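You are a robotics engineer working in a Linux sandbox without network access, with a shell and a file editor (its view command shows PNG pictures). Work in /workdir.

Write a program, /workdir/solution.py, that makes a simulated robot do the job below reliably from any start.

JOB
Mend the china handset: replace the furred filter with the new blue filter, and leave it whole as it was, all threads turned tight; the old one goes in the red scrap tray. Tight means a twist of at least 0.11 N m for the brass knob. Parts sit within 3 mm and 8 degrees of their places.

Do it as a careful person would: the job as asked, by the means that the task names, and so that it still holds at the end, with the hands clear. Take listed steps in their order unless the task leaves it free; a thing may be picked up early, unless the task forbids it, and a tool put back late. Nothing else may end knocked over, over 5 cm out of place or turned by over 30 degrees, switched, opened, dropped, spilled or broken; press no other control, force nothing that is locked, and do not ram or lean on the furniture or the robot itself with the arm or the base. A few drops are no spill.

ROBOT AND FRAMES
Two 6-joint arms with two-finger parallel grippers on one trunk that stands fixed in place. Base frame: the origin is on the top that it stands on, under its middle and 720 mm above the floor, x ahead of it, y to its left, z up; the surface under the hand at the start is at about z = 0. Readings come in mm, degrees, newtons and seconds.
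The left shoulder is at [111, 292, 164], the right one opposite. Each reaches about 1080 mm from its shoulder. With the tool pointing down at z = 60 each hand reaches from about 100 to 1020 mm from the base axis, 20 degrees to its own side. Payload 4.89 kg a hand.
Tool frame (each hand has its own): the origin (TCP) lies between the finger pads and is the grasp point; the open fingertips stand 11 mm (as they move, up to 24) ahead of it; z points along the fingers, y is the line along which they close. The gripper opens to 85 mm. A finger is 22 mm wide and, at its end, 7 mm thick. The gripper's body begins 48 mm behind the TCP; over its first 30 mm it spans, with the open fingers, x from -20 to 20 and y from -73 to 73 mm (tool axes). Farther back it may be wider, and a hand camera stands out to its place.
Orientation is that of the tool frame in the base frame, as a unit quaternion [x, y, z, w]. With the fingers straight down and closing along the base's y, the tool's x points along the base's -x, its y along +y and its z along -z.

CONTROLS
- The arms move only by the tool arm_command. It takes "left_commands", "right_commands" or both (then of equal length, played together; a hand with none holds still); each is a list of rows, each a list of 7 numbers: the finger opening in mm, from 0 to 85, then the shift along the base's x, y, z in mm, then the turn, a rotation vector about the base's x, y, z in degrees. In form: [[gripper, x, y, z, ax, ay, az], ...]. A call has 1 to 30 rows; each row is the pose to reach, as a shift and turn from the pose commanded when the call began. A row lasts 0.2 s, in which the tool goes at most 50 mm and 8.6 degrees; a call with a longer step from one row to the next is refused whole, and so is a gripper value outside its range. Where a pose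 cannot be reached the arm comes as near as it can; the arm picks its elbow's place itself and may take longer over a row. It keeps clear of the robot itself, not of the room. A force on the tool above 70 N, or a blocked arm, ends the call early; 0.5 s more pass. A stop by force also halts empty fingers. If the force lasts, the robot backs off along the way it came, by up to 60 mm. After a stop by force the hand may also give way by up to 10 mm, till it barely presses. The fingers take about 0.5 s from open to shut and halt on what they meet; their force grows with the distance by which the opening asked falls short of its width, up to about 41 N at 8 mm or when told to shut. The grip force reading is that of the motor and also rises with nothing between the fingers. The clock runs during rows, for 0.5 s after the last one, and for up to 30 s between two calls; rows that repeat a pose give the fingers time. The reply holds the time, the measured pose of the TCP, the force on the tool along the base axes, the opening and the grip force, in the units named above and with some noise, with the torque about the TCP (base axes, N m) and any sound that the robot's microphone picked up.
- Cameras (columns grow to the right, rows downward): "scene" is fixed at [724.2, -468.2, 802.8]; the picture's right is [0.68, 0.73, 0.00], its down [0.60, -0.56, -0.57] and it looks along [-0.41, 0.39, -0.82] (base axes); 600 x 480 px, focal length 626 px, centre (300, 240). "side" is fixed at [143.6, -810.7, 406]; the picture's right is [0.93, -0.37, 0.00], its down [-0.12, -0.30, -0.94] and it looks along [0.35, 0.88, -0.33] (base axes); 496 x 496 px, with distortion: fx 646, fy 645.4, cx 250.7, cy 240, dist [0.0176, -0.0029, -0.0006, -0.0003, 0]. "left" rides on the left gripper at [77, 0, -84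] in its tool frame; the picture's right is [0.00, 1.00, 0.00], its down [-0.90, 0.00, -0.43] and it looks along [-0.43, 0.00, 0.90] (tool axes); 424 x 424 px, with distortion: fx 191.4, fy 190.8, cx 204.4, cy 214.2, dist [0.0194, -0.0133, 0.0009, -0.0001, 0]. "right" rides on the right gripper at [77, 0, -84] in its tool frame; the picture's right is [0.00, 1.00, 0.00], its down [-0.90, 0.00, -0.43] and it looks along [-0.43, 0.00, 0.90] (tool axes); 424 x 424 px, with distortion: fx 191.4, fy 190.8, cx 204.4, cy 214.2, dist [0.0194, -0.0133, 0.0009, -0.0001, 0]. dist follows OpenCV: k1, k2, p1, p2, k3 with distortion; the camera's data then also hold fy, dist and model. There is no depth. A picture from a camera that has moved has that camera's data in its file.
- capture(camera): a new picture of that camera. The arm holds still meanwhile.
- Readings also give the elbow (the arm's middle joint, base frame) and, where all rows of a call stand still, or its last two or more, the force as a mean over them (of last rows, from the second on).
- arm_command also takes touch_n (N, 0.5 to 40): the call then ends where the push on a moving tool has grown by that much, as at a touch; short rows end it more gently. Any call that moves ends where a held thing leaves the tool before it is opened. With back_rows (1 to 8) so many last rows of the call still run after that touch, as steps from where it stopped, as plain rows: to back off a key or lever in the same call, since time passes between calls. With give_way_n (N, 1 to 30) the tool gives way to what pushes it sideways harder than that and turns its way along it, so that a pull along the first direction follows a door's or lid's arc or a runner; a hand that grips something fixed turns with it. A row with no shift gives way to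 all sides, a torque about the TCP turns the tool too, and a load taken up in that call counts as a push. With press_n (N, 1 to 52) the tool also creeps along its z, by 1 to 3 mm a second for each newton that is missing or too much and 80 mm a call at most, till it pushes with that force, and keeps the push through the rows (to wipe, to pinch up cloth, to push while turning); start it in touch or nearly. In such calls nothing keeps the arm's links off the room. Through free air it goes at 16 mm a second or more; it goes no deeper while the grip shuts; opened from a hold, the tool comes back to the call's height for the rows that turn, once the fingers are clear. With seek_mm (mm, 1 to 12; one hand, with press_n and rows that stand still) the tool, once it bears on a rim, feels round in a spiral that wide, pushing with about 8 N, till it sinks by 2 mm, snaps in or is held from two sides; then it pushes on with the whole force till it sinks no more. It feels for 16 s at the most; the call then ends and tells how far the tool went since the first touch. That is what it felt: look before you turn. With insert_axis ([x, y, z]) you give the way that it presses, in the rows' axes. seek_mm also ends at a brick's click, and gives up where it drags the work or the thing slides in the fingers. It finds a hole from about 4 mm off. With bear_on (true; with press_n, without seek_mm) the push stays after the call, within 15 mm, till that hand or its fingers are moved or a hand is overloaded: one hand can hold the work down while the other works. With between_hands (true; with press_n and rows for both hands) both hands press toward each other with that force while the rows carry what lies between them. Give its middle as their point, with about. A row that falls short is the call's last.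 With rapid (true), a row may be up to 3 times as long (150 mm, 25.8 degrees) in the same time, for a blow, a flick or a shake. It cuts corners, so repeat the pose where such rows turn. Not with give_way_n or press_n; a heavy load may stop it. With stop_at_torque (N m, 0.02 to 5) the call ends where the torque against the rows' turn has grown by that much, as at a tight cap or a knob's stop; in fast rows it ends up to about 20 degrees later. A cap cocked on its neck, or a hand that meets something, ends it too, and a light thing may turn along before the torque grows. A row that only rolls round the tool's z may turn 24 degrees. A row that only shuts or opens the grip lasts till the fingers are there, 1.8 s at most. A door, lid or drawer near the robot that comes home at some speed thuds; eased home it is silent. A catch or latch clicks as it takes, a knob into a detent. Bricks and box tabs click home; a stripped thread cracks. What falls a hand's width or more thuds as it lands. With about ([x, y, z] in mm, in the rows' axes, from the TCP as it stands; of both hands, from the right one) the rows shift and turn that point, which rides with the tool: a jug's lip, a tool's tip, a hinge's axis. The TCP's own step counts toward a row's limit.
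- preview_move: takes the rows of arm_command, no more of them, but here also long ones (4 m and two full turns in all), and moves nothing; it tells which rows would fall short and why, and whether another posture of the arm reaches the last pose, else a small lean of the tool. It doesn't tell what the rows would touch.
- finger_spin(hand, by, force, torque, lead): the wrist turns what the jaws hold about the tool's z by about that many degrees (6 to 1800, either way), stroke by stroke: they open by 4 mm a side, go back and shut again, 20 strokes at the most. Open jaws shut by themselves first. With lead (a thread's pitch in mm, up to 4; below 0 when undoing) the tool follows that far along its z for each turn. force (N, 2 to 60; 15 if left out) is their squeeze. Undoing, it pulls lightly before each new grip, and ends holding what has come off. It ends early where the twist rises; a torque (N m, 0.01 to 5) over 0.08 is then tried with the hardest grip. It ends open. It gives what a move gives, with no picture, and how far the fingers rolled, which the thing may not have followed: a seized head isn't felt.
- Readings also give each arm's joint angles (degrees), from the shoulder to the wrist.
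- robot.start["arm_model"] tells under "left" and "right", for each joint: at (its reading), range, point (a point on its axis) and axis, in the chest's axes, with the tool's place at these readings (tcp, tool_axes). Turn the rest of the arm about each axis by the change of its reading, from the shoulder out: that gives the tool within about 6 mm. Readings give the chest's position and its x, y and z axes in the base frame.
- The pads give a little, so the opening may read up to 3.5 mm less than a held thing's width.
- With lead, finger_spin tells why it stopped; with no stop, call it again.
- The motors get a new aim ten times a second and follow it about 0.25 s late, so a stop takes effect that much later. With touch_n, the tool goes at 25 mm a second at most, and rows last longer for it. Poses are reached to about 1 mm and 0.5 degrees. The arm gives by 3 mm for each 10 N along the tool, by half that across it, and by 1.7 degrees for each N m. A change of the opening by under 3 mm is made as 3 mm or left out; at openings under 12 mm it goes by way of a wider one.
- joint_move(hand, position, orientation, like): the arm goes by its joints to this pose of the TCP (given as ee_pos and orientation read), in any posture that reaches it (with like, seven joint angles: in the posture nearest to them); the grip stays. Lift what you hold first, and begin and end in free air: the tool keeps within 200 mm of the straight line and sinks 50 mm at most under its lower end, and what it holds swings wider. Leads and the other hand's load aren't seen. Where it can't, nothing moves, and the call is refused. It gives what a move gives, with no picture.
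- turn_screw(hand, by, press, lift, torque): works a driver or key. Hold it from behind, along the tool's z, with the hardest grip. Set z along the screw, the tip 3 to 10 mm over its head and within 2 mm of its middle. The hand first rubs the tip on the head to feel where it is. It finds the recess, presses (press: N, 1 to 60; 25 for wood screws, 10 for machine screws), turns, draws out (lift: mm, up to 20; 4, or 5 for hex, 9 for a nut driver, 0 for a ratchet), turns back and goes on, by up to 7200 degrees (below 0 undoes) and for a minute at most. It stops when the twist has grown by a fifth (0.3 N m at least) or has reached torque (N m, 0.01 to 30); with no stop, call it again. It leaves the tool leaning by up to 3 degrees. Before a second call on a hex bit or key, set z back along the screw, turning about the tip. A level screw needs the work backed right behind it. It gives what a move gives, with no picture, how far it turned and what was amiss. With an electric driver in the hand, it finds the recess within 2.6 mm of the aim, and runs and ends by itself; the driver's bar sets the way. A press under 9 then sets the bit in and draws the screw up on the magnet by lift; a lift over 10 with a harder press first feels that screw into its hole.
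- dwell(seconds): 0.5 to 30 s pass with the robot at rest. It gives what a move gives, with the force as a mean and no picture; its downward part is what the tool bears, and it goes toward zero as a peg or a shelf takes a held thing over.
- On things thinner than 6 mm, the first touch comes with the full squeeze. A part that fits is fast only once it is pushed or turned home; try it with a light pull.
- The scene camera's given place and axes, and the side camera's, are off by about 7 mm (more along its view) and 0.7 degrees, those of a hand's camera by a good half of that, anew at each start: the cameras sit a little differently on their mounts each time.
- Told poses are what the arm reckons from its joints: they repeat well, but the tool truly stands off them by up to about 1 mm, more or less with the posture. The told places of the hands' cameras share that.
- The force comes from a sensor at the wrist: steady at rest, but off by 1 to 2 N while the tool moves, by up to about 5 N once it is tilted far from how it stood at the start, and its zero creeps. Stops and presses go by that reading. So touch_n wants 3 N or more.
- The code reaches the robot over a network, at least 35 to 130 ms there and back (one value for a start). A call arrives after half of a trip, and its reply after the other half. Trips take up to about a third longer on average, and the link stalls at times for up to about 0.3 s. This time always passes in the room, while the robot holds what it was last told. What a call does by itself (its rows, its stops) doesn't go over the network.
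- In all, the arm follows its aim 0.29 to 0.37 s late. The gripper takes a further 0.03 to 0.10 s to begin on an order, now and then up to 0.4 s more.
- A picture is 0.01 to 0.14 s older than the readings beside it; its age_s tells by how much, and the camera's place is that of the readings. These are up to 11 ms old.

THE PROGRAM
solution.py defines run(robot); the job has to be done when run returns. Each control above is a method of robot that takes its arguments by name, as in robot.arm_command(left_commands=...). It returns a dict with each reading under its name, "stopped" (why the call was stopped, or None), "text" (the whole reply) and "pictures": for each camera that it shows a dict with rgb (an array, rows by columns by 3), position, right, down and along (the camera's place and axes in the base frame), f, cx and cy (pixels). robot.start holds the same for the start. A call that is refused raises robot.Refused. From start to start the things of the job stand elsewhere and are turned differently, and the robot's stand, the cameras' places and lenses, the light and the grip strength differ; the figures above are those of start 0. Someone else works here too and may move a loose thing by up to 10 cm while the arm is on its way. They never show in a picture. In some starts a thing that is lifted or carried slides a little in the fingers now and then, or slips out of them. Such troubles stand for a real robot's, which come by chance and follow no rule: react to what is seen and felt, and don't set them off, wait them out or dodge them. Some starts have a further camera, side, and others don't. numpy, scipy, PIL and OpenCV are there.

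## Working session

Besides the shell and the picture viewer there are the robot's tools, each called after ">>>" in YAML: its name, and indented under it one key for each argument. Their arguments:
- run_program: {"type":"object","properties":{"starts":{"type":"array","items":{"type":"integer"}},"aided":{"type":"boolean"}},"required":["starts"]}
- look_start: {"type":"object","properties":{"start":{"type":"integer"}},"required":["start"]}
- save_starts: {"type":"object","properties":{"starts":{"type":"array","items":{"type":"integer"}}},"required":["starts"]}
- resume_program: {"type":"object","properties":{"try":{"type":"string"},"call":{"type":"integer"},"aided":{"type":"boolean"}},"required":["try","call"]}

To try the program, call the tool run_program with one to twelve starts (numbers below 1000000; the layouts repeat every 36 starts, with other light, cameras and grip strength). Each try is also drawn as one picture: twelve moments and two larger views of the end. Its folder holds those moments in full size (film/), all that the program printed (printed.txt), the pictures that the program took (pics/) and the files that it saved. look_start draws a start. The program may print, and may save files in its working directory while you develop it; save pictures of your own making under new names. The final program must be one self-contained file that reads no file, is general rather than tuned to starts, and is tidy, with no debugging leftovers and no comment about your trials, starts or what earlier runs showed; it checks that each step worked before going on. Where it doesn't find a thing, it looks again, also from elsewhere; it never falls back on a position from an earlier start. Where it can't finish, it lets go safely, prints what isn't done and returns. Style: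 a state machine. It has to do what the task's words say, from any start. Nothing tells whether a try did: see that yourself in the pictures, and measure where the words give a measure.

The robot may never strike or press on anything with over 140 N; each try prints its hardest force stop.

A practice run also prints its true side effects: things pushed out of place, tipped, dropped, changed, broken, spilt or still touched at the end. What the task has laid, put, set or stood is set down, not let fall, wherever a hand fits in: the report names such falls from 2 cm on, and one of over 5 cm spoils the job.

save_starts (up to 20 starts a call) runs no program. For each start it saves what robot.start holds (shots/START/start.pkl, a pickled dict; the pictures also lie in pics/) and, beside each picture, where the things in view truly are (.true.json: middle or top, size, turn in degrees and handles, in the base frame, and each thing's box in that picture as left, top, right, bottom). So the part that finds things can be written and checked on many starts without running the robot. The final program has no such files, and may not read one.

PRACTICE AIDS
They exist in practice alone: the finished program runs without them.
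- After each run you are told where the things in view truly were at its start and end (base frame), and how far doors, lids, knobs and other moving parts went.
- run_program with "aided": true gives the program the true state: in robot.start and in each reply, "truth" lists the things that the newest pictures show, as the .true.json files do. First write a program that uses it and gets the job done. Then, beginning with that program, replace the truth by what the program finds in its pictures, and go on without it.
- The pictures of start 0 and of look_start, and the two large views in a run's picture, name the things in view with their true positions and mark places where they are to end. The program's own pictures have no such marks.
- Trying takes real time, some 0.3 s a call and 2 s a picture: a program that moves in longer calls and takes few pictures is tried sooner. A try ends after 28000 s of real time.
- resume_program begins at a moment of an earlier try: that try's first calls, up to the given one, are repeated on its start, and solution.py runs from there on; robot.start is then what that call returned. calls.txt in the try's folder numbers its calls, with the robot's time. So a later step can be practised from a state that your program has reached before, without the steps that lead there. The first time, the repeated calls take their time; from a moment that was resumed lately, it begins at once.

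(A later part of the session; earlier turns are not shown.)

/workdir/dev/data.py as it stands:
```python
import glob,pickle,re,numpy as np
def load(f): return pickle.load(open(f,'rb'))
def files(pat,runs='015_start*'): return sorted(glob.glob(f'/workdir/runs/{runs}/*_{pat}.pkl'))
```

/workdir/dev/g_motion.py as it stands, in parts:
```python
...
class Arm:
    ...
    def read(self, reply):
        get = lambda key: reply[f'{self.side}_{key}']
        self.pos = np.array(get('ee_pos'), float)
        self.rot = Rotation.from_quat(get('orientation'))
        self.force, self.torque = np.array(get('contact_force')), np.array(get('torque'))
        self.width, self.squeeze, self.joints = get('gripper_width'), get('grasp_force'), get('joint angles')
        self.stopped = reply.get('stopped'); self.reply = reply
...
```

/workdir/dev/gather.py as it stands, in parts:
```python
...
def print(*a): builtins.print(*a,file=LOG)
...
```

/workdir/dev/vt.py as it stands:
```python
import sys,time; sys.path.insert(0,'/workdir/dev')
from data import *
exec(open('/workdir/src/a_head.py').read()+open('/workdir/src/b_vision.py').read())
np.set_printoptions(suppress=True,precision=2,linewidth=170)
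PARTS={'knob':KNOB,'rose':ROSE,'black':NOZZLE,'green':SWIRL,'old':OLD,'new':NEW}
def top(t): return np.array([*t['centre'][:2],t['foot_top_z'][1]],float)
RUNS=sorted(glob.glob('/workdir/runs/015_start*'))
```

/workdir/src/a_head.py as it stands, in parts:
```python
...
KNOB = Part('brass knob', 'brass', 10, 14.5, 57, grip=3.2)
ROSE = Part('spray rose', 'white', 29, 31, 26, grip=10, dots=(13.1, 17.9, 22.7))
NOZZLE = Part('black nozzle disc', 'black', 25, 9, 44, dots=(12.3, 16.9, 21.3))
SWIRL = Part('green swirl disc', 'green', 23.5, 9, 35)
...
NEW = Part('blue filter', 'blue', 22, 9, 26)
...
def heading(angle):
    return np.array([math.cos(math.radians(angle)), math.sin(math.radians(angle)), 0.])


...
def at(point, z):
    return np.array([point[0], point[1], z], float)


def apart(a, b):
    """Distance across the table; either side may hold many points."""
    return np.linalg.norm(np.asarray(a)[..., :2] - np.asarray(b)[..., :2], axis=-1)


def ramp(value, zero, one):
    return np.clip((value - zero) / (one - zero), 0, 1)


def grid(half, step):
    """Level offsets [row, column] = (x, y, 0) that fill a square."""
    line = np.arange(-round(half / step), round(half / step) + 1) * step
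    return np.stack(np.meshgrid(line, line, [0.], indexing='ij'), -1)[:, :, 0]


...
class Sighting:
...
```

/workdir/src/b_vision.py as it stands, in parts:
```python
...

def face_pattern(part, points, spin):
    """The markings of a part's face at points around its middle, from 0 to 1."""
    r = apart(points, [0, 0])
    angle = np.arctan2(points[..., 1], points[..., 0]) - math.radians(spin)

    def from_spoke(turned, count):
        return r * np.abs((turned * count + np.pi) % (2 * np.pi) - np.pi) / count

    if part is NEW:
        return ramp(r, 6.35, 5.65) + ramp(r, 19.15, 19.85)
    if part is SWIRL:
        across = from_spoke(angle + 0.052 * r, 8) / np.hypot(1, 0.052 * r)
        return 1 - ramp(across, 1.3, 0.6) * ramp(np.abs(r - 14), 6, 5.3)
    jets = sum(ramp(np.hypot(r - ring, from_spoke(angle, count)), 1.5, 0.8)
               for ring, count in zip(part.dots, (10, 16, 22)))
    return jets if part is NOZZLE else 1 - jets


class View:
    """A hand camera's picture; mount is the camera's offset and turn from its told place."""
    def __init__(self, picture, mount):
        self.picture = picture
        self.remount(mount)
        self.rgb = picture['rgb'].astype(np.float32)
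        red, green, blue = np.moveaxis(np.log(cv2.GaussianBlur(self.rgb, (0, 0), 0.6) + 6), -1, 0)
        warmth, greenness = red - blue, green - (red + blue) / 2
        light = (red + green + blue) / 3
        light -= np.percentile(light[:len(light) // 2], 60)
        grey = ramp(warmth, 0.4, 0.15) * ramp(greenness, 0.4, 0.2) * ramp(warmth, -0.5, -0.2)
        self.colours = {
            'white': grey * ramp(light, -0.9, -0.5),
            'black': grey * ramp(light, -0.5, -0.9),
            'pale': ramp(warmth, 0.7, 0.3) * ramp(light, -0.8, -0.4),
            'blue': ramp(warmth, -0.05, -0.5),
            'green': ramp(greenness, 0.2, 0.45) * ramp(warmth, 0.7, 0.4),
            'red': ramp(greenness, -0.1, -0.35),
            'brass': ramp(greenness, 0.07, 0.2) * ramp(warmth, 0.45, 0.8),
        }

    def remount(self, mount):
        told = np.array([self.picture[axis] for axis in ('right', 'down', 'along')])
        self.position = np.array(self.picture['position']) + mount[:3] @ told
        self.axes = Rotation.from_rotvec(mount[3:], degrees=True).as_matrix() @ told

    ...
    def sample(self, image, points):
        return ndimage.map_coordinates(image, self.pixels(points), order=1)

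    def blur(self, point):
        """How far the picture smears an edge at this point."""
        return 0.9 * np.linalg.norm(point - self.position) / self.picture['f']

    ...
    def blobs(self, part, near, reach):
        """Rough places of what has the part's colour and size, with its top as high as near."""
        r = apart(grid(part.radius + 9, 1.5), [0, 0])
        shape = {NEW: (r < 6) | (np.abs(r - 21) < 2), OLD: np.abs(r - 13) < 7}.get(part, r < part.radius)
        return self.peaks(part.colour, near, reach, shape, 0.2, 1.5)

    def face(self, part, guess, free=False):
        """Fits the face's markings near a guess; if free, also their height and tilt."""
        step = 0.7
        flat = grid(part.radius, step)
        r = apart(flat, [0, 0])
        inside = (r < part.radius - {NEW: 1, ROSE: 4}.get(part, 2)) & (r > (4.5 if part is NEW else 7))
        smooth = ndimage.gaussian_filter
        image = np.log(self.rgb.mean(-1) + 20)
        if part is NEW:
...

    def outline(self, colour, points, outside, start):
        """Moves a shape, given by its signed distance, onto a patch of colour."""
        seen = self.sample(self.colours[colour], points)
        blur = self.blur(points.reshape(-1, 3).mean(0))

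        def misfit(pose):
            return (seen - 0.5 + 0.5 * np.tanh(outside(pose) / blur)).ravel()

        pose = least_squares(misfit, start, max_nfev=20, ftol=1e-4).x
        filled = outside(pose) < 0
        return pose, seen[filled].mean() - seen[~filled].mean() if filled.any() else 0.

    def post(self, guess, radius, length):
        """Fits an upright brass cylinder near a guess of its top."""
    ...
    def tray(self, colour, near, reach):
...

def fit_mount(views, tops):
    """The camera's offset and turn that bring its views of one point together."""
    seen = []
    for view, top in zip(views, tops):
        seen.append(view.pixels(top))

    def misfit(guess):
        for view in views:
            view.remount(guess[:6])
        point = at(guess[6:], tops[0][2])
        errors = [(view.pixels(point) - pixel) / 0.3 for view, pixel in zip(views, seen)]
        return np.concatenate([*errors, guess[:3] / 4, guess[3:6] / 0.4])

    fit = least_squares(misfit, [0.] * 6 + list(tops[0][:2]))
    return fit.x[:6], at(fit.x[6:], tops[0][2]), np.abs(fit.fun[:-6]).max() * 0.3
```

View /tmp/m.png

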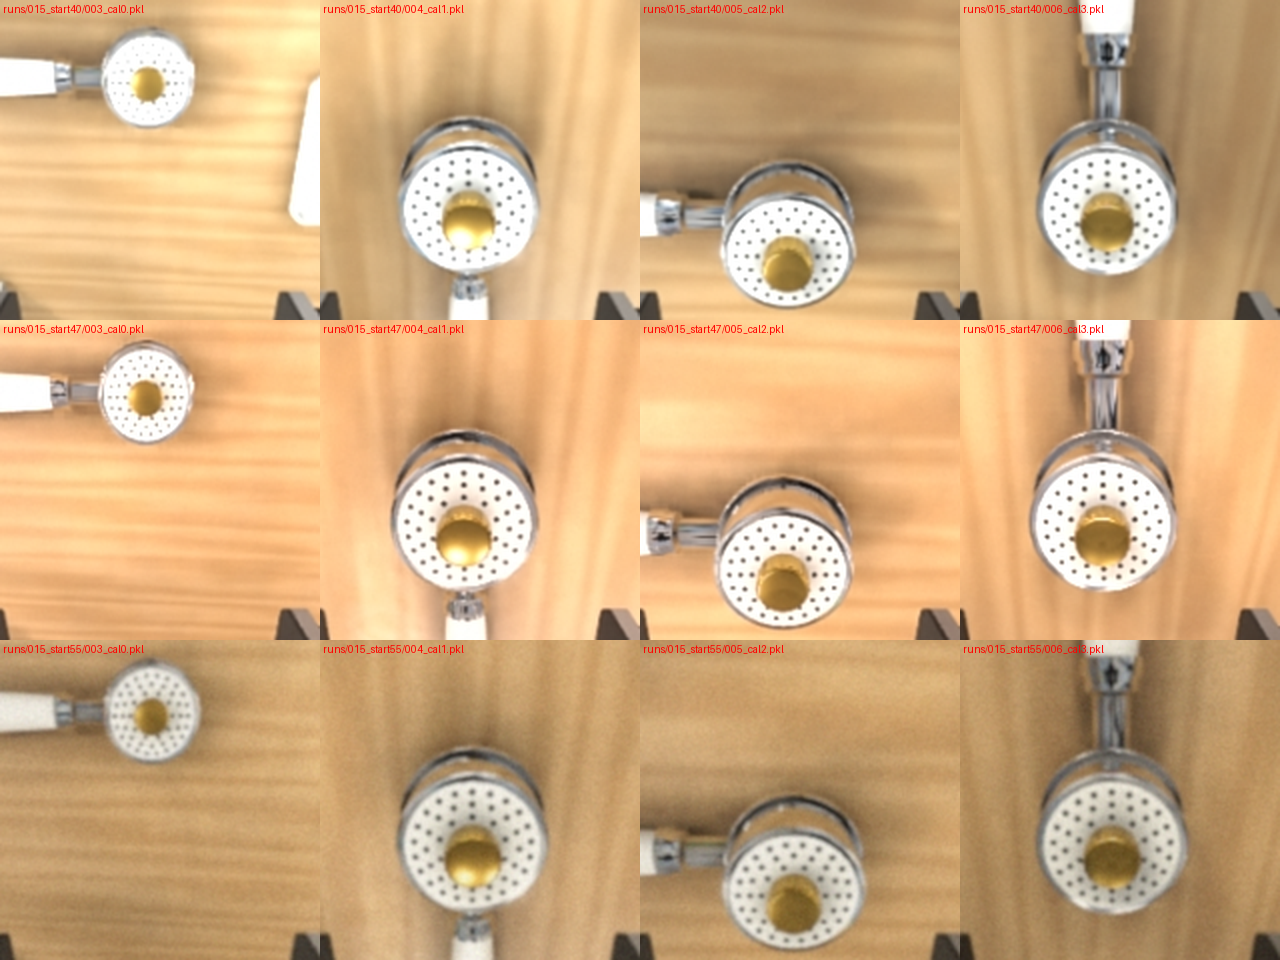

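```bash
cd /workdir; python3 - <<'E'
s=open('src/b_vision.py').read()
a=s.index("    def face(self"); b=s.index("    def outline(self")
s=s[:a]+'''    def face(self, part, guess, slack=0):
        """Fits a face's markings near a guess; with slack in its height, also height and tilt."""
        step, search = 0.7, 7
        flat, wide = grid(part.radius, step), grid(part.radius + search, step)
        r = apart(flat, [0, 0])
        marked = (r < part.radius - {NEW: 1, ROSE: 4}.get(part, 2)) & (r > (4.5 if part is NEW else 7))
        if part is NEW:
            image = (self.rgb[..., 2] - self.rgb[..., 0]) / (smooth(self.rgb[..., 2], 5) + 10)
        else:
            image = np.log(self.rgb.mean(-1) + 20)
        brass = ndimage.maximum_filter(self.colours['brass'], 5)

        def detail(patch, mask):
            fine = (patch - smooth(patch * mask, 3 / step) / (smooth(mask * 1., 3 / step) + 1e-6)) * mask
            return fine / (np.linalg.norm(fine) + 1e-9)

        def pattern(spin, mask):
            return detail(smooth(face_pattern(part, flat, spin), self.blur(guess) / step), mask)

        spins = range(0, {NEW: 1, SWIRL: 45}.get(part, 180), 4)
        templates = [np.float32(pattern(spin, marked)) for spin in spins]
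        ray = (guess - self.position) / (guess - self.position)[2]
        trials = []
        for rise in np.linspace(-slack, slack, 2 * math.ceil(slack / 4) + 1):
            points = guess + rise * ray + wide
            window = np.log(self.sample(image, points) + 9)
            window = np.float32(detail(window, self.sample(brass, points) < 0.3))
            for spin, template in zip(spins, templates):
                _, score, _, (column, row) = cv2.minMaxLoc(cv2.matchTemplate(window, template, cv2.TM_CCORR))
                trials.append((score, spin, *(points[row, column] - flat[0, 0])))
        _, spin, *start = max(trials)
        clear = marked & (self.sample(brass, start + flat) < 0.3)

        def misfit(pose):
            x, y, turn, z, pitch, roll = [*pose, 0, 0, 0][:6]
            lean = Rotation.from_rotvec([roll, pitch, 0], degrees=True).as_matrix()
            seen = self.sample(image, np.add(start, [x, y, z]) + flat @ lean.T)
            return (detail(seen, clear) - pattern(spin + turn, clear))[marked]

        scales = [1, 1, 3, 1, 3, 3][:6 if slack else 3]
        fit = least_squares(misfit, np.zeros(len(scales)), x_scale=scales, max_nfev=20, ftol=1e-4)
        x, y, _, z, pitch, roll = [*fit.x, 0, 0, 0][:6]
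        score = (1 - fit.cost) * (clear.sum() > marked.sum() / 2)
        return Sighting(np.add(start, [x, y, z]), score, math.hypot(pitch, roll))

'''+s[b:]
s=s.replace("            window = np.log(self.sample(image, points) + 9)\n            window = np.float32(detail(window, self.sample(brass, points) < 0.3))","            window = np.float32(detail(self.sample(image, points), self.sample(brass, points) < 0.3))")
s=s.replace("picture['rgb'].astype(np.float32)","picture['rgb'].astype(float)")
s=s.replace("def face_pattern(",'''def smooth(image, sigma):
    return cv2.GaussianBlur(image, (0, 0), sigma)


def face_pattern(''',1).replace("cv2.GaussianBlur(self.rgb, (0, 0), 0.6)","smooth(self.rgb, 0.6)")
open('src/b_vision.py','w').write(s)
E
cd dev; cat > t1.py <<'E'
from vt import *
M={}
for d in RUNS:
    views,tops,S=[],[],[]
    for f in sorted(glob.glob(d+'/*_cal?.pkl')):
        o=load(f); v=View(o['pic'],np.zeros(6)); T=top(o['T']['rose'])
        t0=time.time(); b=v.blobs(ROSE,T,100); s=v.face(ROSE,b[0].top,16); S.append(s)
        ray=s.top-v.position
        views.append(v); tops.append(s.top+ray*(57-s.top[2])/ray[2])
    m,p,e=fit_mount(views,tops); print(d[-8:],m,p-T,round(e,2),round(time.time()-t0,2),np.array([s.score for s in S]),np.array([s.tilt for s in S])); M[d]=m
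    S=[v.face(ROSE,p,4) for v in views]; print('      ',*[s.top-p for s in S],np.array([s.score for s in S]))
pickle.dump(M,open('/tmp/mounts.pkl','wb'))
E
python3 t1.py
```

```text
start101 [-2.91  5.16  4.    0.33 -0.26 -0.54] [ 0.25 -0.56  0.  ] 0.21 0.41 [0.92 0.9  0.95 0.94] [0.52 1.09 0.85 1.26]
       [ 0.31 -0.11 -8.68] [ 0.21 -1.88 -4.86] [ 2.49  0.17 -4.63] [-0.13  1.79 -4.77] [0.92 0.77 0.82 0.81]
_start14 [ 3.32  1.64  3.41 -0.02 -0.17  0.08] [-0.13 -0.59  0.  ] 0.16 0.42 [0.86 0.81 0.81 0.82] [1.89 0.52 0.77 0.23]
       [ 0.44 -0.1  -7.41] [-0.07 -1.07 -2.84] [ 1.62 -0.02 -2.62] [-0.02  1.17 -2.8 ] [0.86 0.82 0.82 0.81]
_start36 [-1.17 -0.41 -0.4   0.06 -0.02  0.14] [ 1.06 -0.66  0.  ] 0.18 0.45 [0.9  0.93 0.93 0.93] [1.85 0.2  0.43 0.35]
       [ 0.47  0.02 -7.08] [ 0.12 -1.08 -2.64] [ 1.61 -0.04 -2.79] [ 0.01  1.11 -2.38] [0.9  0.93 0.81 0.8 ]
_start40 [ 0.29  0.65 -7.27 -0.04 -0.1  -0.14] [-0.07 -0.33  0.  ] 0.22 0.5 [0.7  0.75 0.78 0.8 ] [3.28 0.66 0.76 0.58]
       [  0.88  -0.06 -10.15] [-0.04 -2.96 -6.8 ] [ 3.9  -0.21 -7.29] [ 0.12  3.12 -7.16] [0.68 0.87 0.77 0.79]
_start43 [3.72 1.71 7.59 0.09 0.28 0.31] [-0.2  -0.37  0.  ] 0.17 0.42 [0.93 0.91 0.83 0.82] [0.7  0.45 0.14 0.7 ]
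       [ 0.36  0.04 -7.47] [-0.03 -1.52 -3.58] [ 2.23 -0.09 -3.62] [ 0.12  1.43 -3.73] [0.81 0.79 0.84 0.83]
_start47 [ 1.54  2.71 -2.76 -0.15 -0.23 -0.06] [-0.16  0.18  0.  ] 0.12 0.44 [0.86 0.8  0.81 0.78] [0.97 0.55 0.28 0.77]
       [ 0.71 -0.12 -9.63] [-0.01 -1.93 -4.98] [ 2.78 -0.16 -4.98] [ 0.26  2.14 -5.2 ] [0.86 0.79 0.81 0.78]
_start55 [-0.37  1.91  0.44 -0.11  0.15 -0.27] [-0.35 -0.59  0.  ] 0.41 0.41 [0.92 0.82 0.83 0.83] [2.23 0.34 0.1  0.45]
       [ 0.54  0.03 -8.46] [ 0.01 -1.91 -4.3 ] [ 2.74  0.14 -4.7 ] [ 0.1   1.64 -4.58] [0.92 0.83 0.83 0.83]
_start58 [ 1.85 -0.76  6.08  0.01  0.1   0.37] [ 0.15 -0.28  0.  ] 0.21 0.43 [0.92 0.95 0.96 0.92] [1.18 0.09 0.37 0.31]
       [ 0.44  0.06 -7.59] [ 0.03 -1.6  -3.84] [ 2.39 -0.12 -3.75] [ 0.09  1.6  -3.73] [0.92 0.84 0.84 0.78]
_start64 [-0.92  3.87  5.94  0.43 -0.08 -0.07] [-0.24 -0.65  0.  ] 0.1 0.44 [0.83 0.81 0.83 0.84] [2.32 0.09 0.58 0.97]
       [ 0.26 -0.11 -7.91] [ 0.05 -1.55 -3.83] [ 2.28 -0.   -4.13] [ 0.    1.53 -3.88] [0.82 0.81 0.84 0.83]
_start69 [ 2.84 -0.61  4.61 -0.01  0.   -0.15] [ 0.1  -0.23  0.  ] 0.2 0.45 [0.82 0.78 0.83 0.83] [1.45 0.4  0.12 0.38]
       [ 0.39 -0.06 -7.31] [-0.17 -1.37 -3.08] [ 2.06 -0.19 -3.26] [ 0.09  1.18 -2.98] [0.94 0.79 0.83 0.83]
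```

```bash
cd /workdir/dev; cat > t2.py <<'E'
from vt import *
import dataclasses
M=pickle.load(open('/tmp/mounts.pkl','rb'))
# detect dots individually in rectified pictures, to get ring radii ratios and phases
for k,tag in(('rose','put'),('black','put'),('rose','low'),('black','low')):
  for d in RUNS[:8:2]:
    o=load(glob.glob(d+f'/*_{tag}_{k}.pkl')[0]); v=View(o['pic'],M[d]); P=PARTS[k]
    s=v.face(P,top(o['T'][k]),8)
    G=grid(27,.1); im=v.sample(np.log(v.rgb.mean(-1)+20),s.top+G); im=(smooth(im,6)-smooth(im,20))*(1 if k=='black' else -1)
    r=apart(G,[0,0]); m=(im==ndimage.maximum_filter(im,25))&(r>9)&(r<24)&(im>0.4*np.percentile(im[(r>9)&(r<23)],99.5))
    rr=r[m]; an=np.arctan2(G[...,1],G[...,0])[m]; out=[]
    for lo,hi,n in((10,14.8,10),(14.8,19.6,16),(19.6,24,22)):
        q=(rr>lo)&(rr<hi); c=np.exp(1j*n*an[q]).mean(); out+=[q.sum(),rr[q].mean(),np.degrees(np.angle(c))/n,abs(c)]
    print(k,tag,round(s.score,2),s.top-top(o['T'][k]),np.array(out))
E
python3 t2.py
```

```text
rose put 0.96 [ 2.75 -0.14 -4.76] [ 10.    13.16 -16.09   1.    16.    17.98   2.02   1.    22.    22.61  -6.22   1.  ]
rose put 0.77 [ 2.47 -0.35 -2.45] [10.   13.2  17.96  1.   16.   17.99 -0.05  1.   22.   22.65  8.08  1.  ]
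rose put 0.97 [ 2.25 -0.06 -3.75] [ 10.    13.16 -15.71   1.    16.    17.98   2.39   1.    22.    22.61  -5.88   1.  ]
rose put 0.98 [ 2.55 -0.7  -4.57] [ 10.    13.12 -17.99   1.    16.    17.95   0.     1.    22.    22.52   8.05   1.  ]
black put 0.98 [ 3.84 -0.79 -7.3 ] [ 10.    12.35 -16.66   1.    16.    16.87   1.48   1.    22.    21.25  -6.8    1.  ]
black put 0.96 [ 4.57 -0.79 -5.11] [10.   12.4  17.17  1.   16.   16.92 -0.9   1.   22.   21.3   7.28  1.  ]
black put 0.98 [ 3.67 -0.49 -6.34] [ 10.    12.35 -16.77   1.    16.    16.9    1.4    1.    22.    21.27  -6.78   1.  ]
black put 0.95 [ 3.78 -1.12 -7.37] [10.   12.27 17.86  1.   16.   16.84 -0.05  1.   22.   21.29  8.09  1.  ]
rose low 0.95 [ 2.97  0.1  -2.93] [ 10.    13.14 -15.99   1.    16.    17.97   1.97   1.    22.    22.57  -6.24   1.  ]
rose low 0.76 [ 2.35 -0.21 -0.73] [10.   13.2  17.88  1.   16.   18.02 -0.04  1.   22.   22.68  8.1   1.  ]
rose low 0.95 [ 2.25  0.16 -1.79] [ 10.    13.18 -15.72   1.    16.    17.99   2.39   1.    22.    22.62  -5.9    1.  ]
rose low 0.8 [ 1.88 -0.89 -2.82] [10.   13.14 17.84  1.   16.   17.97 -0.05  1.   22.   22.57  8.08  1.  ]
black low 0.97 [ 4.26 -0.5  -5.61] [ 10.    12.35 -16.53   1.    16.    16.87   1.39   1.    22.    21.26  -6.78   1.  ]
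black low 0.96 [ 4.52 -0.83 -3.22] [10.   12.42 17.15  1.   16.   16.96 -0.88  1.   22.   21.33  7.31  1.  ]
black low 0.98 [ 3.88 -0.57 -4.3 ] [ 10.    12.37 -16.66   1.    16.    16.89   1.46   1.    22.    21.28  -6.78   1.  ]
black low 0.95 [ 3.59 -0.89 -5.4 ] [10.   12.3  17.93  1.   16.   16.87 -0.09  1.   22.   21.25  8.11  1.  ]
```

```bash
cd /workdir; python3 - <<'E'
s=open('src/b_vision.py').read()
s=s.replace("spins = range(0, {NEW: 1, SWIRL: 45}.get(part, 180), 4)","spins = range(0, {NEW: 1, SWIRL: 45}.get(part, 180), 2)")
a=s.index("def fit_mount")
s=s[:a]+'''def fit_mount(views, tops, height):
    """The camera's offset and turn that bring its sightings of one point together."""
    seen = [view.axes @ (top - view.position) for view, top in zip(views, tops)]

    def misfit(guess):
        errors = [guess[:3] / 5, guess[3:6] / 0.4]
        for view, ray in zip(views, seen):
            view.remount(guess[:6])
            due = view.axes @ (at(guess[6:], height) - view.position)
            errors += [(due[:2] - ray[:2] * due[2] / ray[2]) / 0.2, [(due[2] / ray[2] - 1) / 0.003]]
        return np.concatenate(errors)

    fit = least_squares(misfit, [0.] * 6 + list(tops[0][:2]))
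    return fit.x[:6], at(fit.x[6:], height), np.abs(fit.fun[6:]).max()

'''
open('src/b_vision.py','w').write(s)
s=open('src/a_head.py').read()
s=s.replace("(13.1, 17.9, 22.7)","(12.7, 17.35, 21.85)").replace("(12.3, 16.9, 21.3)","(11.95, 16.3, 20.55)")
open('src/a_head.py','w').write(s)
E
cd dev; cat > t1.py <<'E'
from vt import *
M={}
for d in RUNS:
    views,tops,S=[],[],[]
    for f in sorted(glob.glob(d+'/*_cal?.pkl')):
        o=load(f); v=View(o['pic'],np.zeros(6)); T=top(o['T']['rose'])
        t0=time.time(); b=v.blobs(ROSE,T,100); s=v.face(ROSE,b[0].top,16); S.append(s)
        views.append(v); tops.append(s.top)
    m,p,e=fit_mount(views,tops,57); print(d[-8:],m,p-T,round(e,2),round(time.time()-t0,2),np.array([s.score for s in S]),np.array([s.tilt for s in S])); M[d]=m
    S=[v.face(ROSE,p,4) for v in views]; print('      ',*[s.top-p for s in S])
pickle.dump(M,open('/tmp/mounts.pkl','wb'))
E
python3 t1.py; cat > t3.py <<'E'
from vt import *
from collections import defaultdict
M=pickle.load(open('/tmp/mounts.pkl','rb')); R=defaultdict(list)
for d in RUNS:
    for f in sorted(glob.glob(d+'/*.pkl')):
        m=re.search(r'_(look|put|on|grip|low|aim)_(rose|black|green|new)\.pkl',f)
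        if not m: continue
        o=load(f); v=View(o['pic'],M[d]); k=m[2]; P=PARTS[k]; T=top(o['T'][k])
        s=v.face(P,T,4); R[k,m[1]].append([*(s.top-T),s.score,s.tilt])
        if s.score<.7: print(f[-34:],s)
for k,v in sorted(R.items()): v=np.array(v); print(k,len(v),'med',np.median(v,0),'sd',1.48*np.median(np.abs(v-np.median(v,0)),0),'min score',v[:,3].min().round(2),'max tilt',v[:,4].max().round(1))
E
python3 t3.py
```

```text
start101 [-3.05  4.98  3.58  0.41 -0.3  -0.6 ] [ 0.26 -0.56  0.  ] 1.09 0.72 [0.89 0.89 0.94 0.94] [0.85 1.   0.72 1.18]
       [-0.05 -0.07 -0.86] [-0.02 -0.01  0.08] [0.02 0.15 0.04] [ 0.03 -0.05  0.05]
_start14 [ 3.3   2.53  4.78 -0.39 -0.16  0.05] [-0.26 -0.57  0.  ] 3.36 0.71 [0.83 0.92 0.92 0.93] [1.14 0.62 0.63 0.33]
       [ 0.05 -0.04 -2.39] [0.05 0.11 0.25] [-0.07 -0.08  0.19] [-0.05 -0.04  0.31]
_start36 [-1.16  0.58  1.57 -0.33 -0.03  0.17] [ 1.02 -0.67  0.  ] 1.12 0.78 [0.88 0.92 0.92 0.92] [0.78 0.24 0.3  0.37]
       [ 0.07  0.02 -0.77] [0.1  0.08 0.29] [-0.17 -0.11 -0.11] [0.   0.05 0.28]
_start40 [ 0.19 -0.25 -9.68  0.3  -0.16 -0.13] [-0.08 -0.34  0.  ] 0.84 0.73 [0.68 0.87 0.9  0.93] [2.88 0.92 0.58 0.63]
       [ 0.   -0.01 -0.83] [0.02 0.11 0.26] [ 0.22 -0.02 -0.31] [-0.04  0.09 -0.15]
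_start43 [ 3.75  1.97  8.11 -0.02  0.32  0.3 ] [-0.23 -0.36  0.  ] 1.4 0.86 [0.9  0.91 0.94 0.95] [0.55 0.3  0.46 0.3 ]
       [-0.01  0.04 -0.92] [-0.08  0.02  0.12] [0.11 0.04 0.02] [ 0.   -0.12  0.11]
_start47 [ 1.67  2.69 -3.19 -0.13 -0.2  -0.13] [-0.14  0.24  0.  ] 1.51 0.74 [0.83 0.93 0.93 0.91] [1.06 0.12 0.32 0.32]
       [ 0.01 -0.03 -1.03] [0.01 0.07 0.09] [-0.02 -0.01  0.15] [-0.03 -0.02 -0.  ]
_start55 [-0.41  1.94  0.11 -0.11  0.15 -0.28] [-0.34 -0.64  0.  ] 1.76 0.7 [0.89 0.94 0.94 0.95] [0.93 0.35 0.18 0.28]
       [ 0.03  0.01 -1.4 ] [-0.15  0.01  0.26] [ 0.21  0.22 -0.17] [ 0.07 -0.24  0.21]
_start58 [ 1.9  -0.42  6.55 -0.12  0.12  0.4 ] [ 0.14 -0.29  0.  ] 2.04 1.16 [0.89 0.95 0.95 0.91] [0.87 0.17 0.34 0.39]
       [ 0.01  0.03 -1.42] [0.02 0.08 0.06] [ 0.1  -0.14  0.  ] [-0.07 -0.06  0.33]
_start64 [-0.92  4.04  6.35  0.35 -0.09 -0.06] [-0.32 -0.69  0.  ] 1.42 0.73 [0.92 0.93 0.95 0.95] [1.16 0.62 0.55 0.62]
       [-0.03 -0.01 -1.02] [0.03 0.08 0.27] [ 0.07 -0.03 -0.1 ] [-0.01  0.    0.11]
_start69 [ 2.69 -0.1   5.75 -0.23 -0.04 -0.1 ] [ 0.06 -0.28  0.  ] 1.05 1.11 [0.91 0.91 0.94 0.95] [1.13 0.3  0.28 0.3 ]
       [ 0.03 -0.01 -0.7 ] [-0.03  0.07  0.26] [ 0.1   0.04 -0.17] [ 0.   -0.11  0.2 ]
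runs/015_start101/040_look_new.pkl Sighting(top=array([229.4 , 103.29,   6.73]), score=np.float64(0.6654093968243694), tilt=2.139352134785523)
uns/015_start58/053_look_green.pkl Sighting(top=array([538.48, 145.08,   7.5 ]), score=np.float64(0.30608233617460223), tilt=1.9634832659428885)
runs/015_start64/061_look_rose.pkl Sighting(top=array([387.96, -67.55,  31.14]), score=np.float64(0.6322802176724738), tilt=0.6111513937273328)
('black', 'aim') 10 med [ 1.24 -0.46 -1.86  0.97  0.13] sd [0.4  0.27 0.42 0.01 0.07] min score 0.93 max tilt 0.2
('black', 'grip') 20 med [ 1.21 -0.42 -1.53  0.98  0.13] sd [0.46 0.61 0.21 0.01 0.09] min score 0.93 max tilt 0.3
('black', 'look') 20 med [ 1.14 -0.51 -2.16  0.98  0.14] sd [0.51 0.49 0.3  0.01 0.08] min score 0.94 max tilt 0.4
('black', 'low') 10 med [ 1.23 -0.6  -1.6   0.97  0.11] sd [0.5  0.38 0.17 0.01 0.04] min score 0.94 max tilt 0.2
('black', 'on') 10 med [ 1.14 -0.57 -2.18  0.98  0.14] sd [0.22 0.32 0.31 0.01 0.08] min score 0.94 max tilt 0.5
('black', 'put') 10 med [ 1.03 -0.59 -2.14  0.98  0.17] sd [0.21 0.38 0.16 0.01 0.09] min score 0.94 max tilt 0.3
('green', 'aim') 10 med [ 1.02 -0.42 -1.45  0.96  1.13] sd [0.56 0.44 0.48 0.01 0.2 ] min score 0.92 max tilt 5.2
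('green', 'grip') 20 med [ 0.94 -0.29 -1.22  0.95  0.99] sd [0.73 0.26 0.33 0.02 0.21] min score 0.9 max tilt 1.4
('green', 'look') 21 med [ 0.6  -0.48 -1.47  0.97  1.24] sd [0.62 0.3  0.55 0.01 0.25] min score 0.31 max tilt 2.0
('green', 'low') 10 med [ 1.04 -0.58 -1.03  0.95  1.  ] sd [0.78 0.25 0.32 0.01 0.17] min score 0.91 max tilt 1.3
('green', 'on') 10 med [ 0.83 -0.43 -1.5   0.97  1.27] sd [0.61 0.37 0.38 0.01 0.27] min score 0.95 max tilt 2.0
('green', 'put') 10 med [ 0.61 -0.55 -1.65  0.97  1.14] sd [0.49 0.2  0.4  0.   0.31] min score 0.95 max tilt 1.8
('new', 'aim') 10 med [ 2.96 -0.32 -4.28  0.95  0.49] sd [0.42 0.4  0.5  0.01 0.1 ] min score 0.94 max tilt 1.1
('new', 'grip') 14 med [ 2.63 -0.31 -3.6   0.95  0.69] sd [0.47 0.66 0.57 0.01 0.52] min score 0.91 max tilt 1.8
('new', 'look') 15 med [ 2.92 -0.57 -5.66  0.96  1.14] sd [0.5  0.93 0.43 0.01 0.51] min score 0.67 max tilt 2.1
('new', 'low') 4 med [ 2.12 -0.14 -3.84  0.95  1.13] sd [1.08 0.91 0.43 0.01 0.55] min score 0.95 max tilt 1.7
('new', 'on') 10 med [ 2.37 -0.53 -5.19  0.93  1.7 ] sd [0.26 0.38 0.23 0.03 0.45] min score 0.89 max tilt 2.1
('new', 'put') 4 med [ 2.47 -0.24 -5.66  0.97  1.08] sd [0.45 0.92 0.18 0.   0.43] min score 0.97 max tilt 1.5
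('rose', 'aim') 10 med [ 0.09 -0.35  0.15  0.94  0.16] sd [0.31 0.42 0.45 0.01 0.11] min score 0.94 max tilt 0.6
('rose', 'grip') 20 med [-0.02 -0.41  0.24  0.94  0.17] sd [0.3  0.29 0.22 0.01 0.1 ] min score 0.92 max tilt 0.7
('rose', 'look') 21 med [-0.09 -0.54  0.14  0.96  0.2 ] sd [0.52 0.21 0.16 0.01 0.09] min score 0.63 max tilt 0.6
('rose', 'low') 10 med [-0.14 -0.28  0.31  0.94  0.16] sd [0.54 0.53 0.21 0.01 0.08] min score 0.93 max tilt 0.6
('rose', 'on') 10 med [-0.32 -0.54  0.21  0.95  0.17] sd [0.29 0.48 0.11 0.02 0.08] min score 0.92 max tilt 0.5
('rose', 'put') 10 med [-0.12 -0.53  0.08  0.96  0.17] sd [0.35 0.33 0.1  0.01 0.12] min score 0.92 max tilt 0.3
```

```bash
cd /workdir/dev; cat > t4.py <<'E'
from vt import *
import vt
from PIL import Image
M=pickle.load(open('/tmp/mounts.pkl','rb'))
# radial profile of the blue filter and polar picture of the green disc at known heights
prof=[];ims=[]
for d in RUNS:
    for tag in('look_new','put_new'):
      for f in glob.glob(d+f'/*_{tag}.pkl')[-1:]:
        o=load(f); v=View(o['pic'],M[d]); T=top(o['T']['new']); s=v.face(NEW,T)
        r=np.arange(0,26,.25); a=np.radians(np.arange(0,360,5))
        P=s.top+np.stack([r[:,None]*np.cos(a),r[:,None]*np.sin(a),0*r[:,None]*a],-1)
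        prof.append(np.median(v.sample(v.rgb[...,2]-v.rgb[...,0],P),1))
for p in prof[:12]:
    lo=np.median(p[40:60]); hi=p[72:88].max(); h2=p[14:24].max()
    print(np.interp((lo+hi)/2,p[64:72+p[72:88].argmax()],r[64:72+p[72:88].argmax()]).round(2), r[72+p[72:88].argmax()], np.interp(-(lo+h2)/2,-p[20:34],r[20:34]).round(2), round(hi-lo),round(h2-lo))
for d in (RUNS[2],RUNS[4],RUNS[9]):
    o=load(glob.glob(d+'/*_low_green.pkl')[0]); v=View(o['pic'],M[d]); T=top(o['T']['green']); T[2]=9; s=v.face(SWIRL,T)
    r=np.arange(0,26,.1); a=np.radians(np.arange(0,360,.3))
    P=s.top+np.stack([r[:,None]*np.cos(a),r[:,None]*np.sin(a),0*r[:,None]*a],-1)
    im=v.sample(v.rgb[...,1],P); ims.append(np.clip(im*2,0,255).astype(np.uint8))
    c=(im/smooth(im,25)*np.exp(8j*a)).mean(1); print(np.degrees(np.unwrap(np.angle(c[90:191:20])))/8, np.abs(c[70:220:5]))
Image.fromarray(np.vstack(ims)).save('/tmp/m.png')
E
python3 t4.py
```

```text
18.76 20.25 6.2 107 87
18.62 20.0 6.02 84 76
18.65 20.0 5.99 86 86
18.73 20.25 6.2 95 81
18.67 20.25 6.12 89 83
18.6 20.25 6.25 98 84
18.76 20.25 6.19 92 77
18.69 20.25 6.12 92 83
18.69 20.25 6.14 95 86
18.61 20.25 6.2 92 89
18.71 20.25 6.01 82 75
18.7 20.25 6.15 84 82
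[ -4.65 -10.91 -17.47 -24.22 -30.62 -36.51] [0.04 0.03 0.02 0.08 0.13 0.14 0.13 0.13 0.12 0.12 0.11 0.11 0.11 0.1  0.1  0.1  0.09 0.09 0.09 0.09 0.09 0.09 0.09 0.09 0.06 0.02 0.02 0.03 0.03 0.02]
[ -2.67  -8.49 -15.05 -21.34 -27.71 -33.26] [0.03 0.02 0.02 0.06 0.11 0.12 0.12 0.11 0.11 0.1  0.1  0.1  0.1  0.09 0.09 0.09 0.08 0.08 0.08 0.08 0.08 0.09 0.09 0.08 0.06 0.02 0.01 0.02 0.02 0.02]
[ -2.39  -8.74 -14.72 -21.58 -28.11 -33.7 ] [0.03 0.02 0.02 0.07 0.1  0.11 0.11 0.11 0.1  0.1  0.1  0.1  0.09 0.09 0.08 0.09 0.09 0.08 0.08 0.08 0.08 0.08 0.08 0.07 0.05 0.02 0.01 0.02 0.02 0.02]
```

View /tmp/m.png

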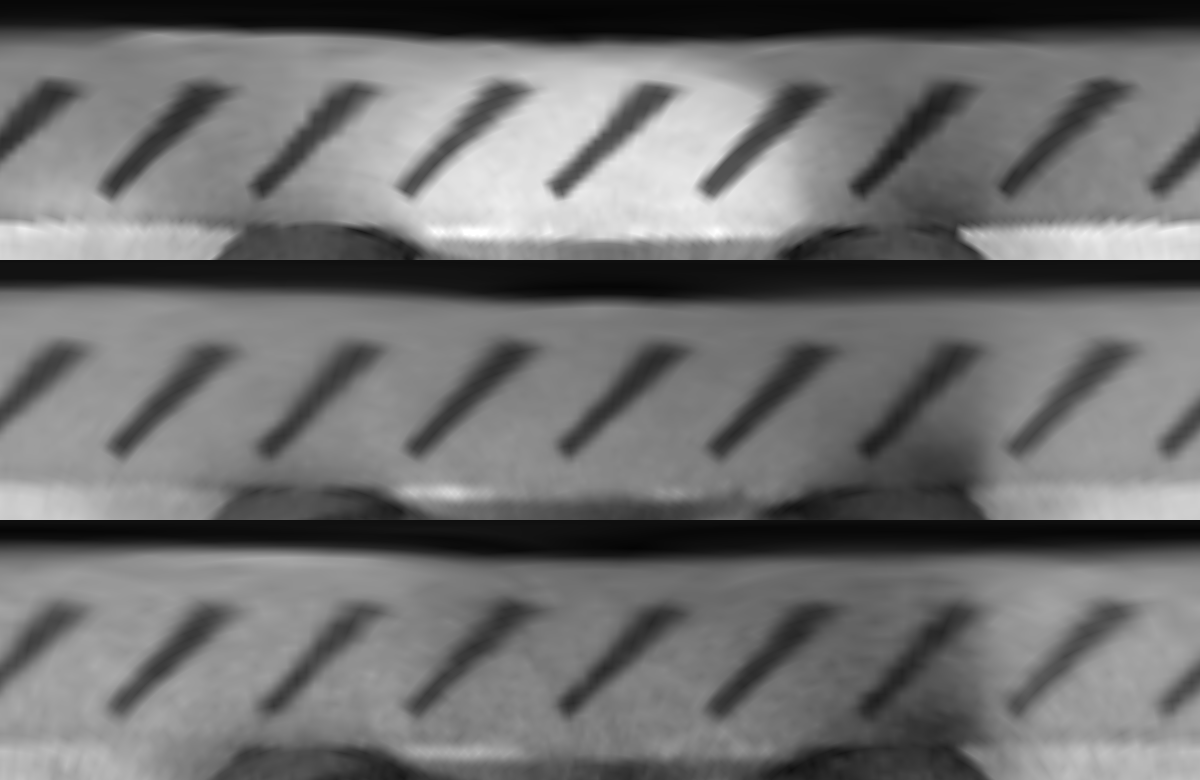

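```bash
cd /workdir; python3 - <<'E'
s=open('src/b_vision.py').read()
s=s.replace("ramp(r, 6.35, 5.65) + ramp(r, 19.15, 19.85)","ramp(r, 6.45, 5.75) + ramp(r, 18.45, 19.15)")
s=s.replace("from_spoke(angle + 0.052 * r, 8) / np.hypot(1, 0.052 * r)","from_spoke(angle + 0.056 * r, 8) / np.hypot(1, 0.056 * r)")
s=s.replace("ramp(np.abs(r - 14), 6, 5.3)","ramp(np.abs(r - 13.8), 5.8, 5.1)")
s=s.replace("{NEW: 1, ROSE: 4}.get(part, 2)","{NEW: 1.5, ROSE: 4}.get(part, 2)")
s=s.replace("[(due[2] / ray[2] - 1) / 0.003]]","[(due[2] - ray[2]) / (ray[2] / 200) ** 3]]")
s=s.replace("(np.abs(r - 21) < 2)","(np.abs(r - 20.5) < 2)")
open('src/b_vision.py','w').write(s)
s=open('src/a_head.py').read()
s=s.replace("(11.95, 16.3, 20.55)","(11.76, 16.04, 20.22)").replace("(12.7, 17.35, 21.85)","(12.71, 17.37, 21.87)")
open('src/a_head.py','w').write(s)
E
cd dev; python3 t1.py | grep start; python3 t3.py | grep -E "aim|look|Sight"; cat > t5.py <<'E'
from vt import *
from collections import defaultdict
M=pickle.load(open('/tmp/mounts.pkl','rb')); R=defaultdict(list)
BELOW={'green':NEW,'black':SWIRL,'rose':NOZZLE,'knob':ROSE}
def add(k,e,s): R[k].append([*e[:2],s])
for d in RUNS:
    def V(f): o=load(f); return o,View(o['pic'],M[d])
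    line=[]
    for k in('new','green','black','rose','knob'):
        o,v=V(sorted(glob.glob(d+f'/*_aim_{k}.pkl'))[-1]); b=o['T']['body']; H=at(np.array(b['centre'])-72*heading(b['yaw']),66)
        s=v.post(H,3,8); add('stud '+k,s.top-H,s.score); line.append((s.top-H)[:2])
        if k in BELOW:
            P=BELOW[k]; f=v.face(P,at(H,P.seat+P.height)); add('stud-face '+k,s.top-f.top,f.score)
    for k in('rose','black','green','old'):
        o,v=V(sorted(glob.glob(d+f'/*_look_{k}.pkl'))[0]); P=PARTS[k]; T=top(o['T'][k]); s=v.post(at(T,66),3,8)
        if k!='old': f=v.face(P,T); add('look stud-face '+k,s.top-f.top,s.score)
        else: add('look stud old',s.top-T,s.score)
    for f in glob.glob(d+'/*_knob.pkl'):
        o,v=V(f); T=top(o['T']['knob']); T[2]=o['T']['knob']['centre'][2]+7.3; tag=f.split('_')[-2]
        if tag=='look': tag+=str(int(T[2]>40))
        b=v.blobs(KNOB,T,100); s=v.post(T,9.5,14.5); add('knob '+tag,s.top-T,s.score)
        add('knobblob '+tag,b[0].top-T if b else np.zeros(2)+99,b[0].score if b else 0)
    for tag,k in(('surveyL','white'),('tray','white'),('surveyR','red')):
        o,v=V(glob.glob(d+f'/*_{tag}.pkl')[0]); t=o['T'][k]; T=np.array(t.get('centre',t.get('top')))
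        if k=='red': v.remount(np.zeros(6))
        t0=time.time(); y=v.tray(k,T+[30,40,0],200); add(tag,(y.centre-T),(y.yaw-t['yaw']+90)%180-90)
print(time.time()-t0)
for k,v in sorted(R.items()): v=np.array(v); print(f'{k:22s}',len(v),'mean',v.mean(0),'sd',v.std(0),'min',v.min(0),'max',v.max(0))
E
python3 t5.py
```

```text
start101 [-3.04  4.9   3.51  0.44 -0.3  -0.6 ] [ 0.27 -0.56  0.  ] 0.72 0.73 [0.9  0.89 0.94 0.94] [0.75 0.97 0.73 1.24]
_start14 [ 3.3   2.35  4.86 -0.33 -0.16  0.05] [-0.24 -0.57  0.  ] 1.73 0.68 [0.83 0.92 0.92 0.93] [1.21 0.54 0.64 0.35]
_start36 [-1.2   0.46  1.49 -0.29 -0.05  0.17] [ 1.02 -0.65  0.  ] 1.08 0.81 [0.88 0.92 0.92 0.92] [0.86 0.26 0.36 0.32]
_start40 [ 0.19 -0.33 -9.74  0.33 -0.16 -0.12] [-0.08 -0.34  0.  ] 0.68 0.68 [0.68 0.87 0.9  0.93] [2.6  0.9  0.56 0.63]
_start43 [3.75 1.88 8.09 0.01 0.32 0.3 ] [-0.22 -0.36  0.  ] 0.81 0.76 [0.9  0.91 0.94 0.95] [0.55 0.31 0.47 0.29]
_start47 [ 1.67  2.58 -3.25 -0.09 -0.2  -0.13] [-0.13  0.24  0.  ] 0.76 0.75 [0.83 0.93 0.93 0.91] [1.12 0.08 0.28 0.31]
_start55 [-0.41  1.83  0.1  -0.07  0.15 -0.28] [-0.34 -0.64  0.  ] 1.18 0.7 [0.89 0.94 0.94 0.95] [1.02 0.36 0.17 0.31]
_start58 [ 1.93 -0.59  6.54 -0.07  0.14  0.4 ] [ 0.14 -0.32  0.  ] 1.12 0.77 [0.9  0.95 0.95 0.91] [1.   0.27 0.35 0.39]
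_start64 [-0.92  3.94  6.33  0.39 -0.1  -0.06] [-0.31 -0.69  0.  ] 0.8 0.7 [0.93 0.93 0.95 0.95] [1.19 0.63 0.57 0.6 ]
_start69 [ 2.71 -0.18  5.68 -0.2  -0.03 -0.1 ] [ 0.07 -0.28  0.  ] 0.63 0.7 [0.91 0.91 0.94 0.95] [1.23 0.32 0.31 0.35]
runs/015_start101/040_look_new.pkl Sighting(top=array([225.41, 104.55,  11.77]), score=np.float64(0.6722033784187149), tilt=2.23882844238131)
uns/015_start58/053_look_green.pkl Sighting(top=array([539.84, 145.24,   6.26]), score=np.float64(0.3017874880968445), tilt=1.8860863597658688)
runs/015_start64/061_look_rose.pkl Sighting(top=array([387.99, -67.58,  31.08]), score=np.float64(0.6333673621157248), tilt=0.6047813781487624)
('black', 'aim') 10 med [-0.04 -0.45 -0.27  0.97  0.15] sd [0.4  0.28 0.28 0.02 0.04] min score 0.93 max tilt 0.3
('black', 'look') 20 med [-0.02 -0.47 -0.04  0.98  0.11] sd [0.58 0.48 0.23 0.01 0.08] min score 0.94 max tilt 0.4
('green', 'aim') 10 med [-0.45 -0.41  0.42  0.94  1.12] sd [0.39 0.44 0.46 0.01 0.29] min score 0.9 max tilt 5.2
('green', 'look') 21 med [-0.84 -0.48  1.26  0.96  1.29] sd [0.43 0.37 0.66 0.01 0.29] min score 0.3 max tilt 2.0
('new', 'aim') 10 med [ 0.56 -0.33 -0.96  0.96  0.69] sd [0.44 0.51 0.37 0.01 0.29] min score 0.95 max tilt 1.3
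('new', 'look') 15 med [ 0.18 -0.46 -0.28  0.97  1.41] sd [0.29 0.34 0.59 0.01 0.68] min score 0.67 max tilt 2.2
('rose', 'aim') 10 med [ 0.1  -0.35  0.12  0.94  0.13] sd [0.3  0.42 0.56 0.01 0.1 ] min score 0.94 max tilt 0.6
('rose', 'look') 21 med [-0.05 -0.53  0.04  0.96  0.17] sd [0.51 0.21 0.15 0.01 0.07] min score 0.63 max tilt 0.6
0.24309206008911133
knob above             10 mean [-1.34 -0.31  0.77] sd [0.63 0.41 0.01] min [-2.12 -1.3   0.76] max [-0.03  0.08  0.79]
knob aim               10 mean [ 0.57 -0.37  0.77] sd [0.44 0.32 0.02] min [ 0.01 -0.74  0.74] max [1.67 0.17 0.8 ]
knob grip              10 mean [-0.17 -0.35  0.82] sd [0.4  0.29 0.02] min [-0.92 -0.73  0.8 ] max [0.51 0.36 0.85]
knob lift              20 mean [ 0.05 -0.79  0.77] sd [0.55 0.77 0.03] min [-0.99 -2.12  0.71] max [1.08 0.46 0.81]
knob look0             10 mean [ 0.22 -0.5   0.82] sd [0.38 0.22 0.02] min [-0.55 -0.91  0.79] max [ 0.77 -0.12  0.85]
knob look1             10 mean [ 0.15 -0.42  0.68] sd [0.32 0.22 0.03] min [-0.04 -0.72  0.63] max [ 1.04 -0.07  0.72]
knob low               10 mean [-0.17 -0.39  0.82] sd [0.51 0.37 0.02] min [-1.19 -1.12  0.79] max [0.54 0.22 0.85]
knob off               10 mean [ 0.05 -0.52  0.77] sd [0.43 0.21 0.03] min [-0.51 -0.97  0.71] max [ 0.79 -0.19  0.8 ]
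knob over              10 mean [-0.08 -0.42  0.79] sd [0.48 0.29 0.02] min [-0.89 -0.8   0.75] max [0.72 0.01 0.81]
knob put               10 mean [ 0.26 -0.6   0.82] sd [0.44 0.39 0.02] min [-0.57 -1.45  0.79] max [ 1.05 -0.11  0.86]
knob seat              10 mean [ 0.13 -0.2   0.73] sd [0.31 0.28 0.02] min [-0.05 -0.74  0.7 ] max [1.01 0.16 0.76]
knobblob above         10 mean [-3.45 -0.15  0.77] sd [0.96 0.45 0.02] min [-4.5  -1.5   0.75] max [-1.5  0.   0.8]
knobblob aim           10 mean [-3.6   0.    0.79] sd [0.99 0.   0.02] min [-4.5   0.    0.75] max [-1.5   0.    0.84]
knobblob grip          10 mean [-3.3   0.    0.73] sd [1.12 0.   0.02] min [-4.5   0.    0.69] max [-1.5   0.    0.77]
knobblob lift          20 mean [-1.73 -2.17  0.77] sd [2.48 2.3  0.02] min [-4.5  -6.    0.73] max [1.5 0.  0.8]
knobblob look0         10 mean [-3.15 -0.3   0.78] sd [0.81 0.6  0.02] min [-4.5  -1.5   0.75] max [-1.5   0.    0.81]
knobblob look1         10 mean [-2.7  -0.15  0.84] sd [0.6  0.45 0.02] min [-3.   -1.5   0.82] max [-1.5   0.    0.88]
knobblob low           10 mean [-3.3  -0.3   0.74] sd [0.9  0.6  0.02] min [-4.5  -1.5   0.72] max [-1.5   0.    0.77]
knobblob off           10 mean [ 0.75 -4.5   0.78] sd [0.75 0.67 0.02] min [ 0.   -6.    0.75] max [ 1.5  -3.    0.82]
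knobblob over          10 mean [-3.9  -0.3   0.77] sd [0.99 0.6  0.02] min [-6.   -1.5   0.74] max [-3.   0.   0.8]
knobblob put           10 mean [-3.   -0.45  0.8 ] sd [0.95 0.69 0.02] min [-4.5  -1.5   0.75] max [-1.5   0.    0.83]
knobblob seat          10 mean [-4.05  0.    0.81] sd [0.69 0.   0.02] min [-4.5   0.    0.76] max [-3.    0.    0.84]
look stud old          10 mean [-3.22 -0.19  0.66] sd [0.76 0.35 0.04] min [-4.2  -0.78  0.6 ] max [-1.47  0.32  0.72]
look stud-face black   10 mean [-1.74  0.21  0.77] sd [0.25 0.2  0.06] min [-2.14 -0.11  0.66] max [-1.38  0.65  0.85]
look stud-face green   10 mean [-1.82  0.14  0.78] sd [0.14 0.16 0.04] min [-2.   -0.19  0.69] max [-1.5   0.41  0.85]
look stud-face rose    10 mean [-1.51  0.09  0.52] sd [0.2  0.1  0.09] min [-1.8  -0.13  0.34] max [-1.11  0.22  0.62]
stud black             10 mean [-0.59 -0.44  0.84] sd [0.5  0.37 0.03] min [-1.7  -0.84  0.76] max [0.07 0.42 0.87]
stud green             10 mean [-0.33 -0.48  0.48] sd [0.24 0.35 0.07] min [-0.66 -0.97  0.37] max [0.06 0.33 0.59]
stud knob              10 mean [-1.61 -0.57  0.78] sd [0.58 0.28 0.05] min [-2.7  -1.14  0.7 ] max [-0.78 -0.04  0.87]
stud new               10 mean [-0.65 -0.45  0.66] sd [0.37 0.4  0.06] min [-1.47 -1.1   0.58] max [0.08 0.27 0.75]
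stud rose              10 mean [-1.04 -0.27  0.79] sd [0.55 0.52 0.07] min [-1.64 -0.99  0.67] max [0.19 1.   0.88]
stud-face black        10 mean [-0.98  0.13  0.95] sd [0.45 0.39 0.01] min [-1.61 -0.29  0.93] max [-0.27  0.72  0.96]
stud-face green        10 mean [-0.57  0.14  0.98] sd [0.45 0.35 0.01] min [-1.12 -0.54  0.97] max [0.42 0.84 0.99]
stud-face knob         10 mean [-1.56  0.17  0.95] sd [0.28 0.17 0.02] min [-1.97 -0.16  0.92] max [-1.15  0.45  0.97]
stud-face rose         10 mean [-1.36  0.11  0.9 ] sd [0.3  0.17 0.03] min [-1.73 -0.1   0.85] max [-0.87  0.5   0.93]
surveyL                10 mean [-0.21 -0.95  0.03] sd [0.8  1.11 0.23] min [-1.18 -4.07 -0.46] max [ 1.59 -0.04  0.33]
surveyR                10 mean [-1.08 -0.69 -0.03] sd [3.31 2.17 0.27] min [-7.85 -2.56 -0.42] max [3.49 4.81 0.41]
tray                   10 mean [ 0.03 -0.04  0.05] sd [0.49 0.28 0.21] min [-0.52 -0.38 -0.4 ] max [1.3  0.3  0.28]
```

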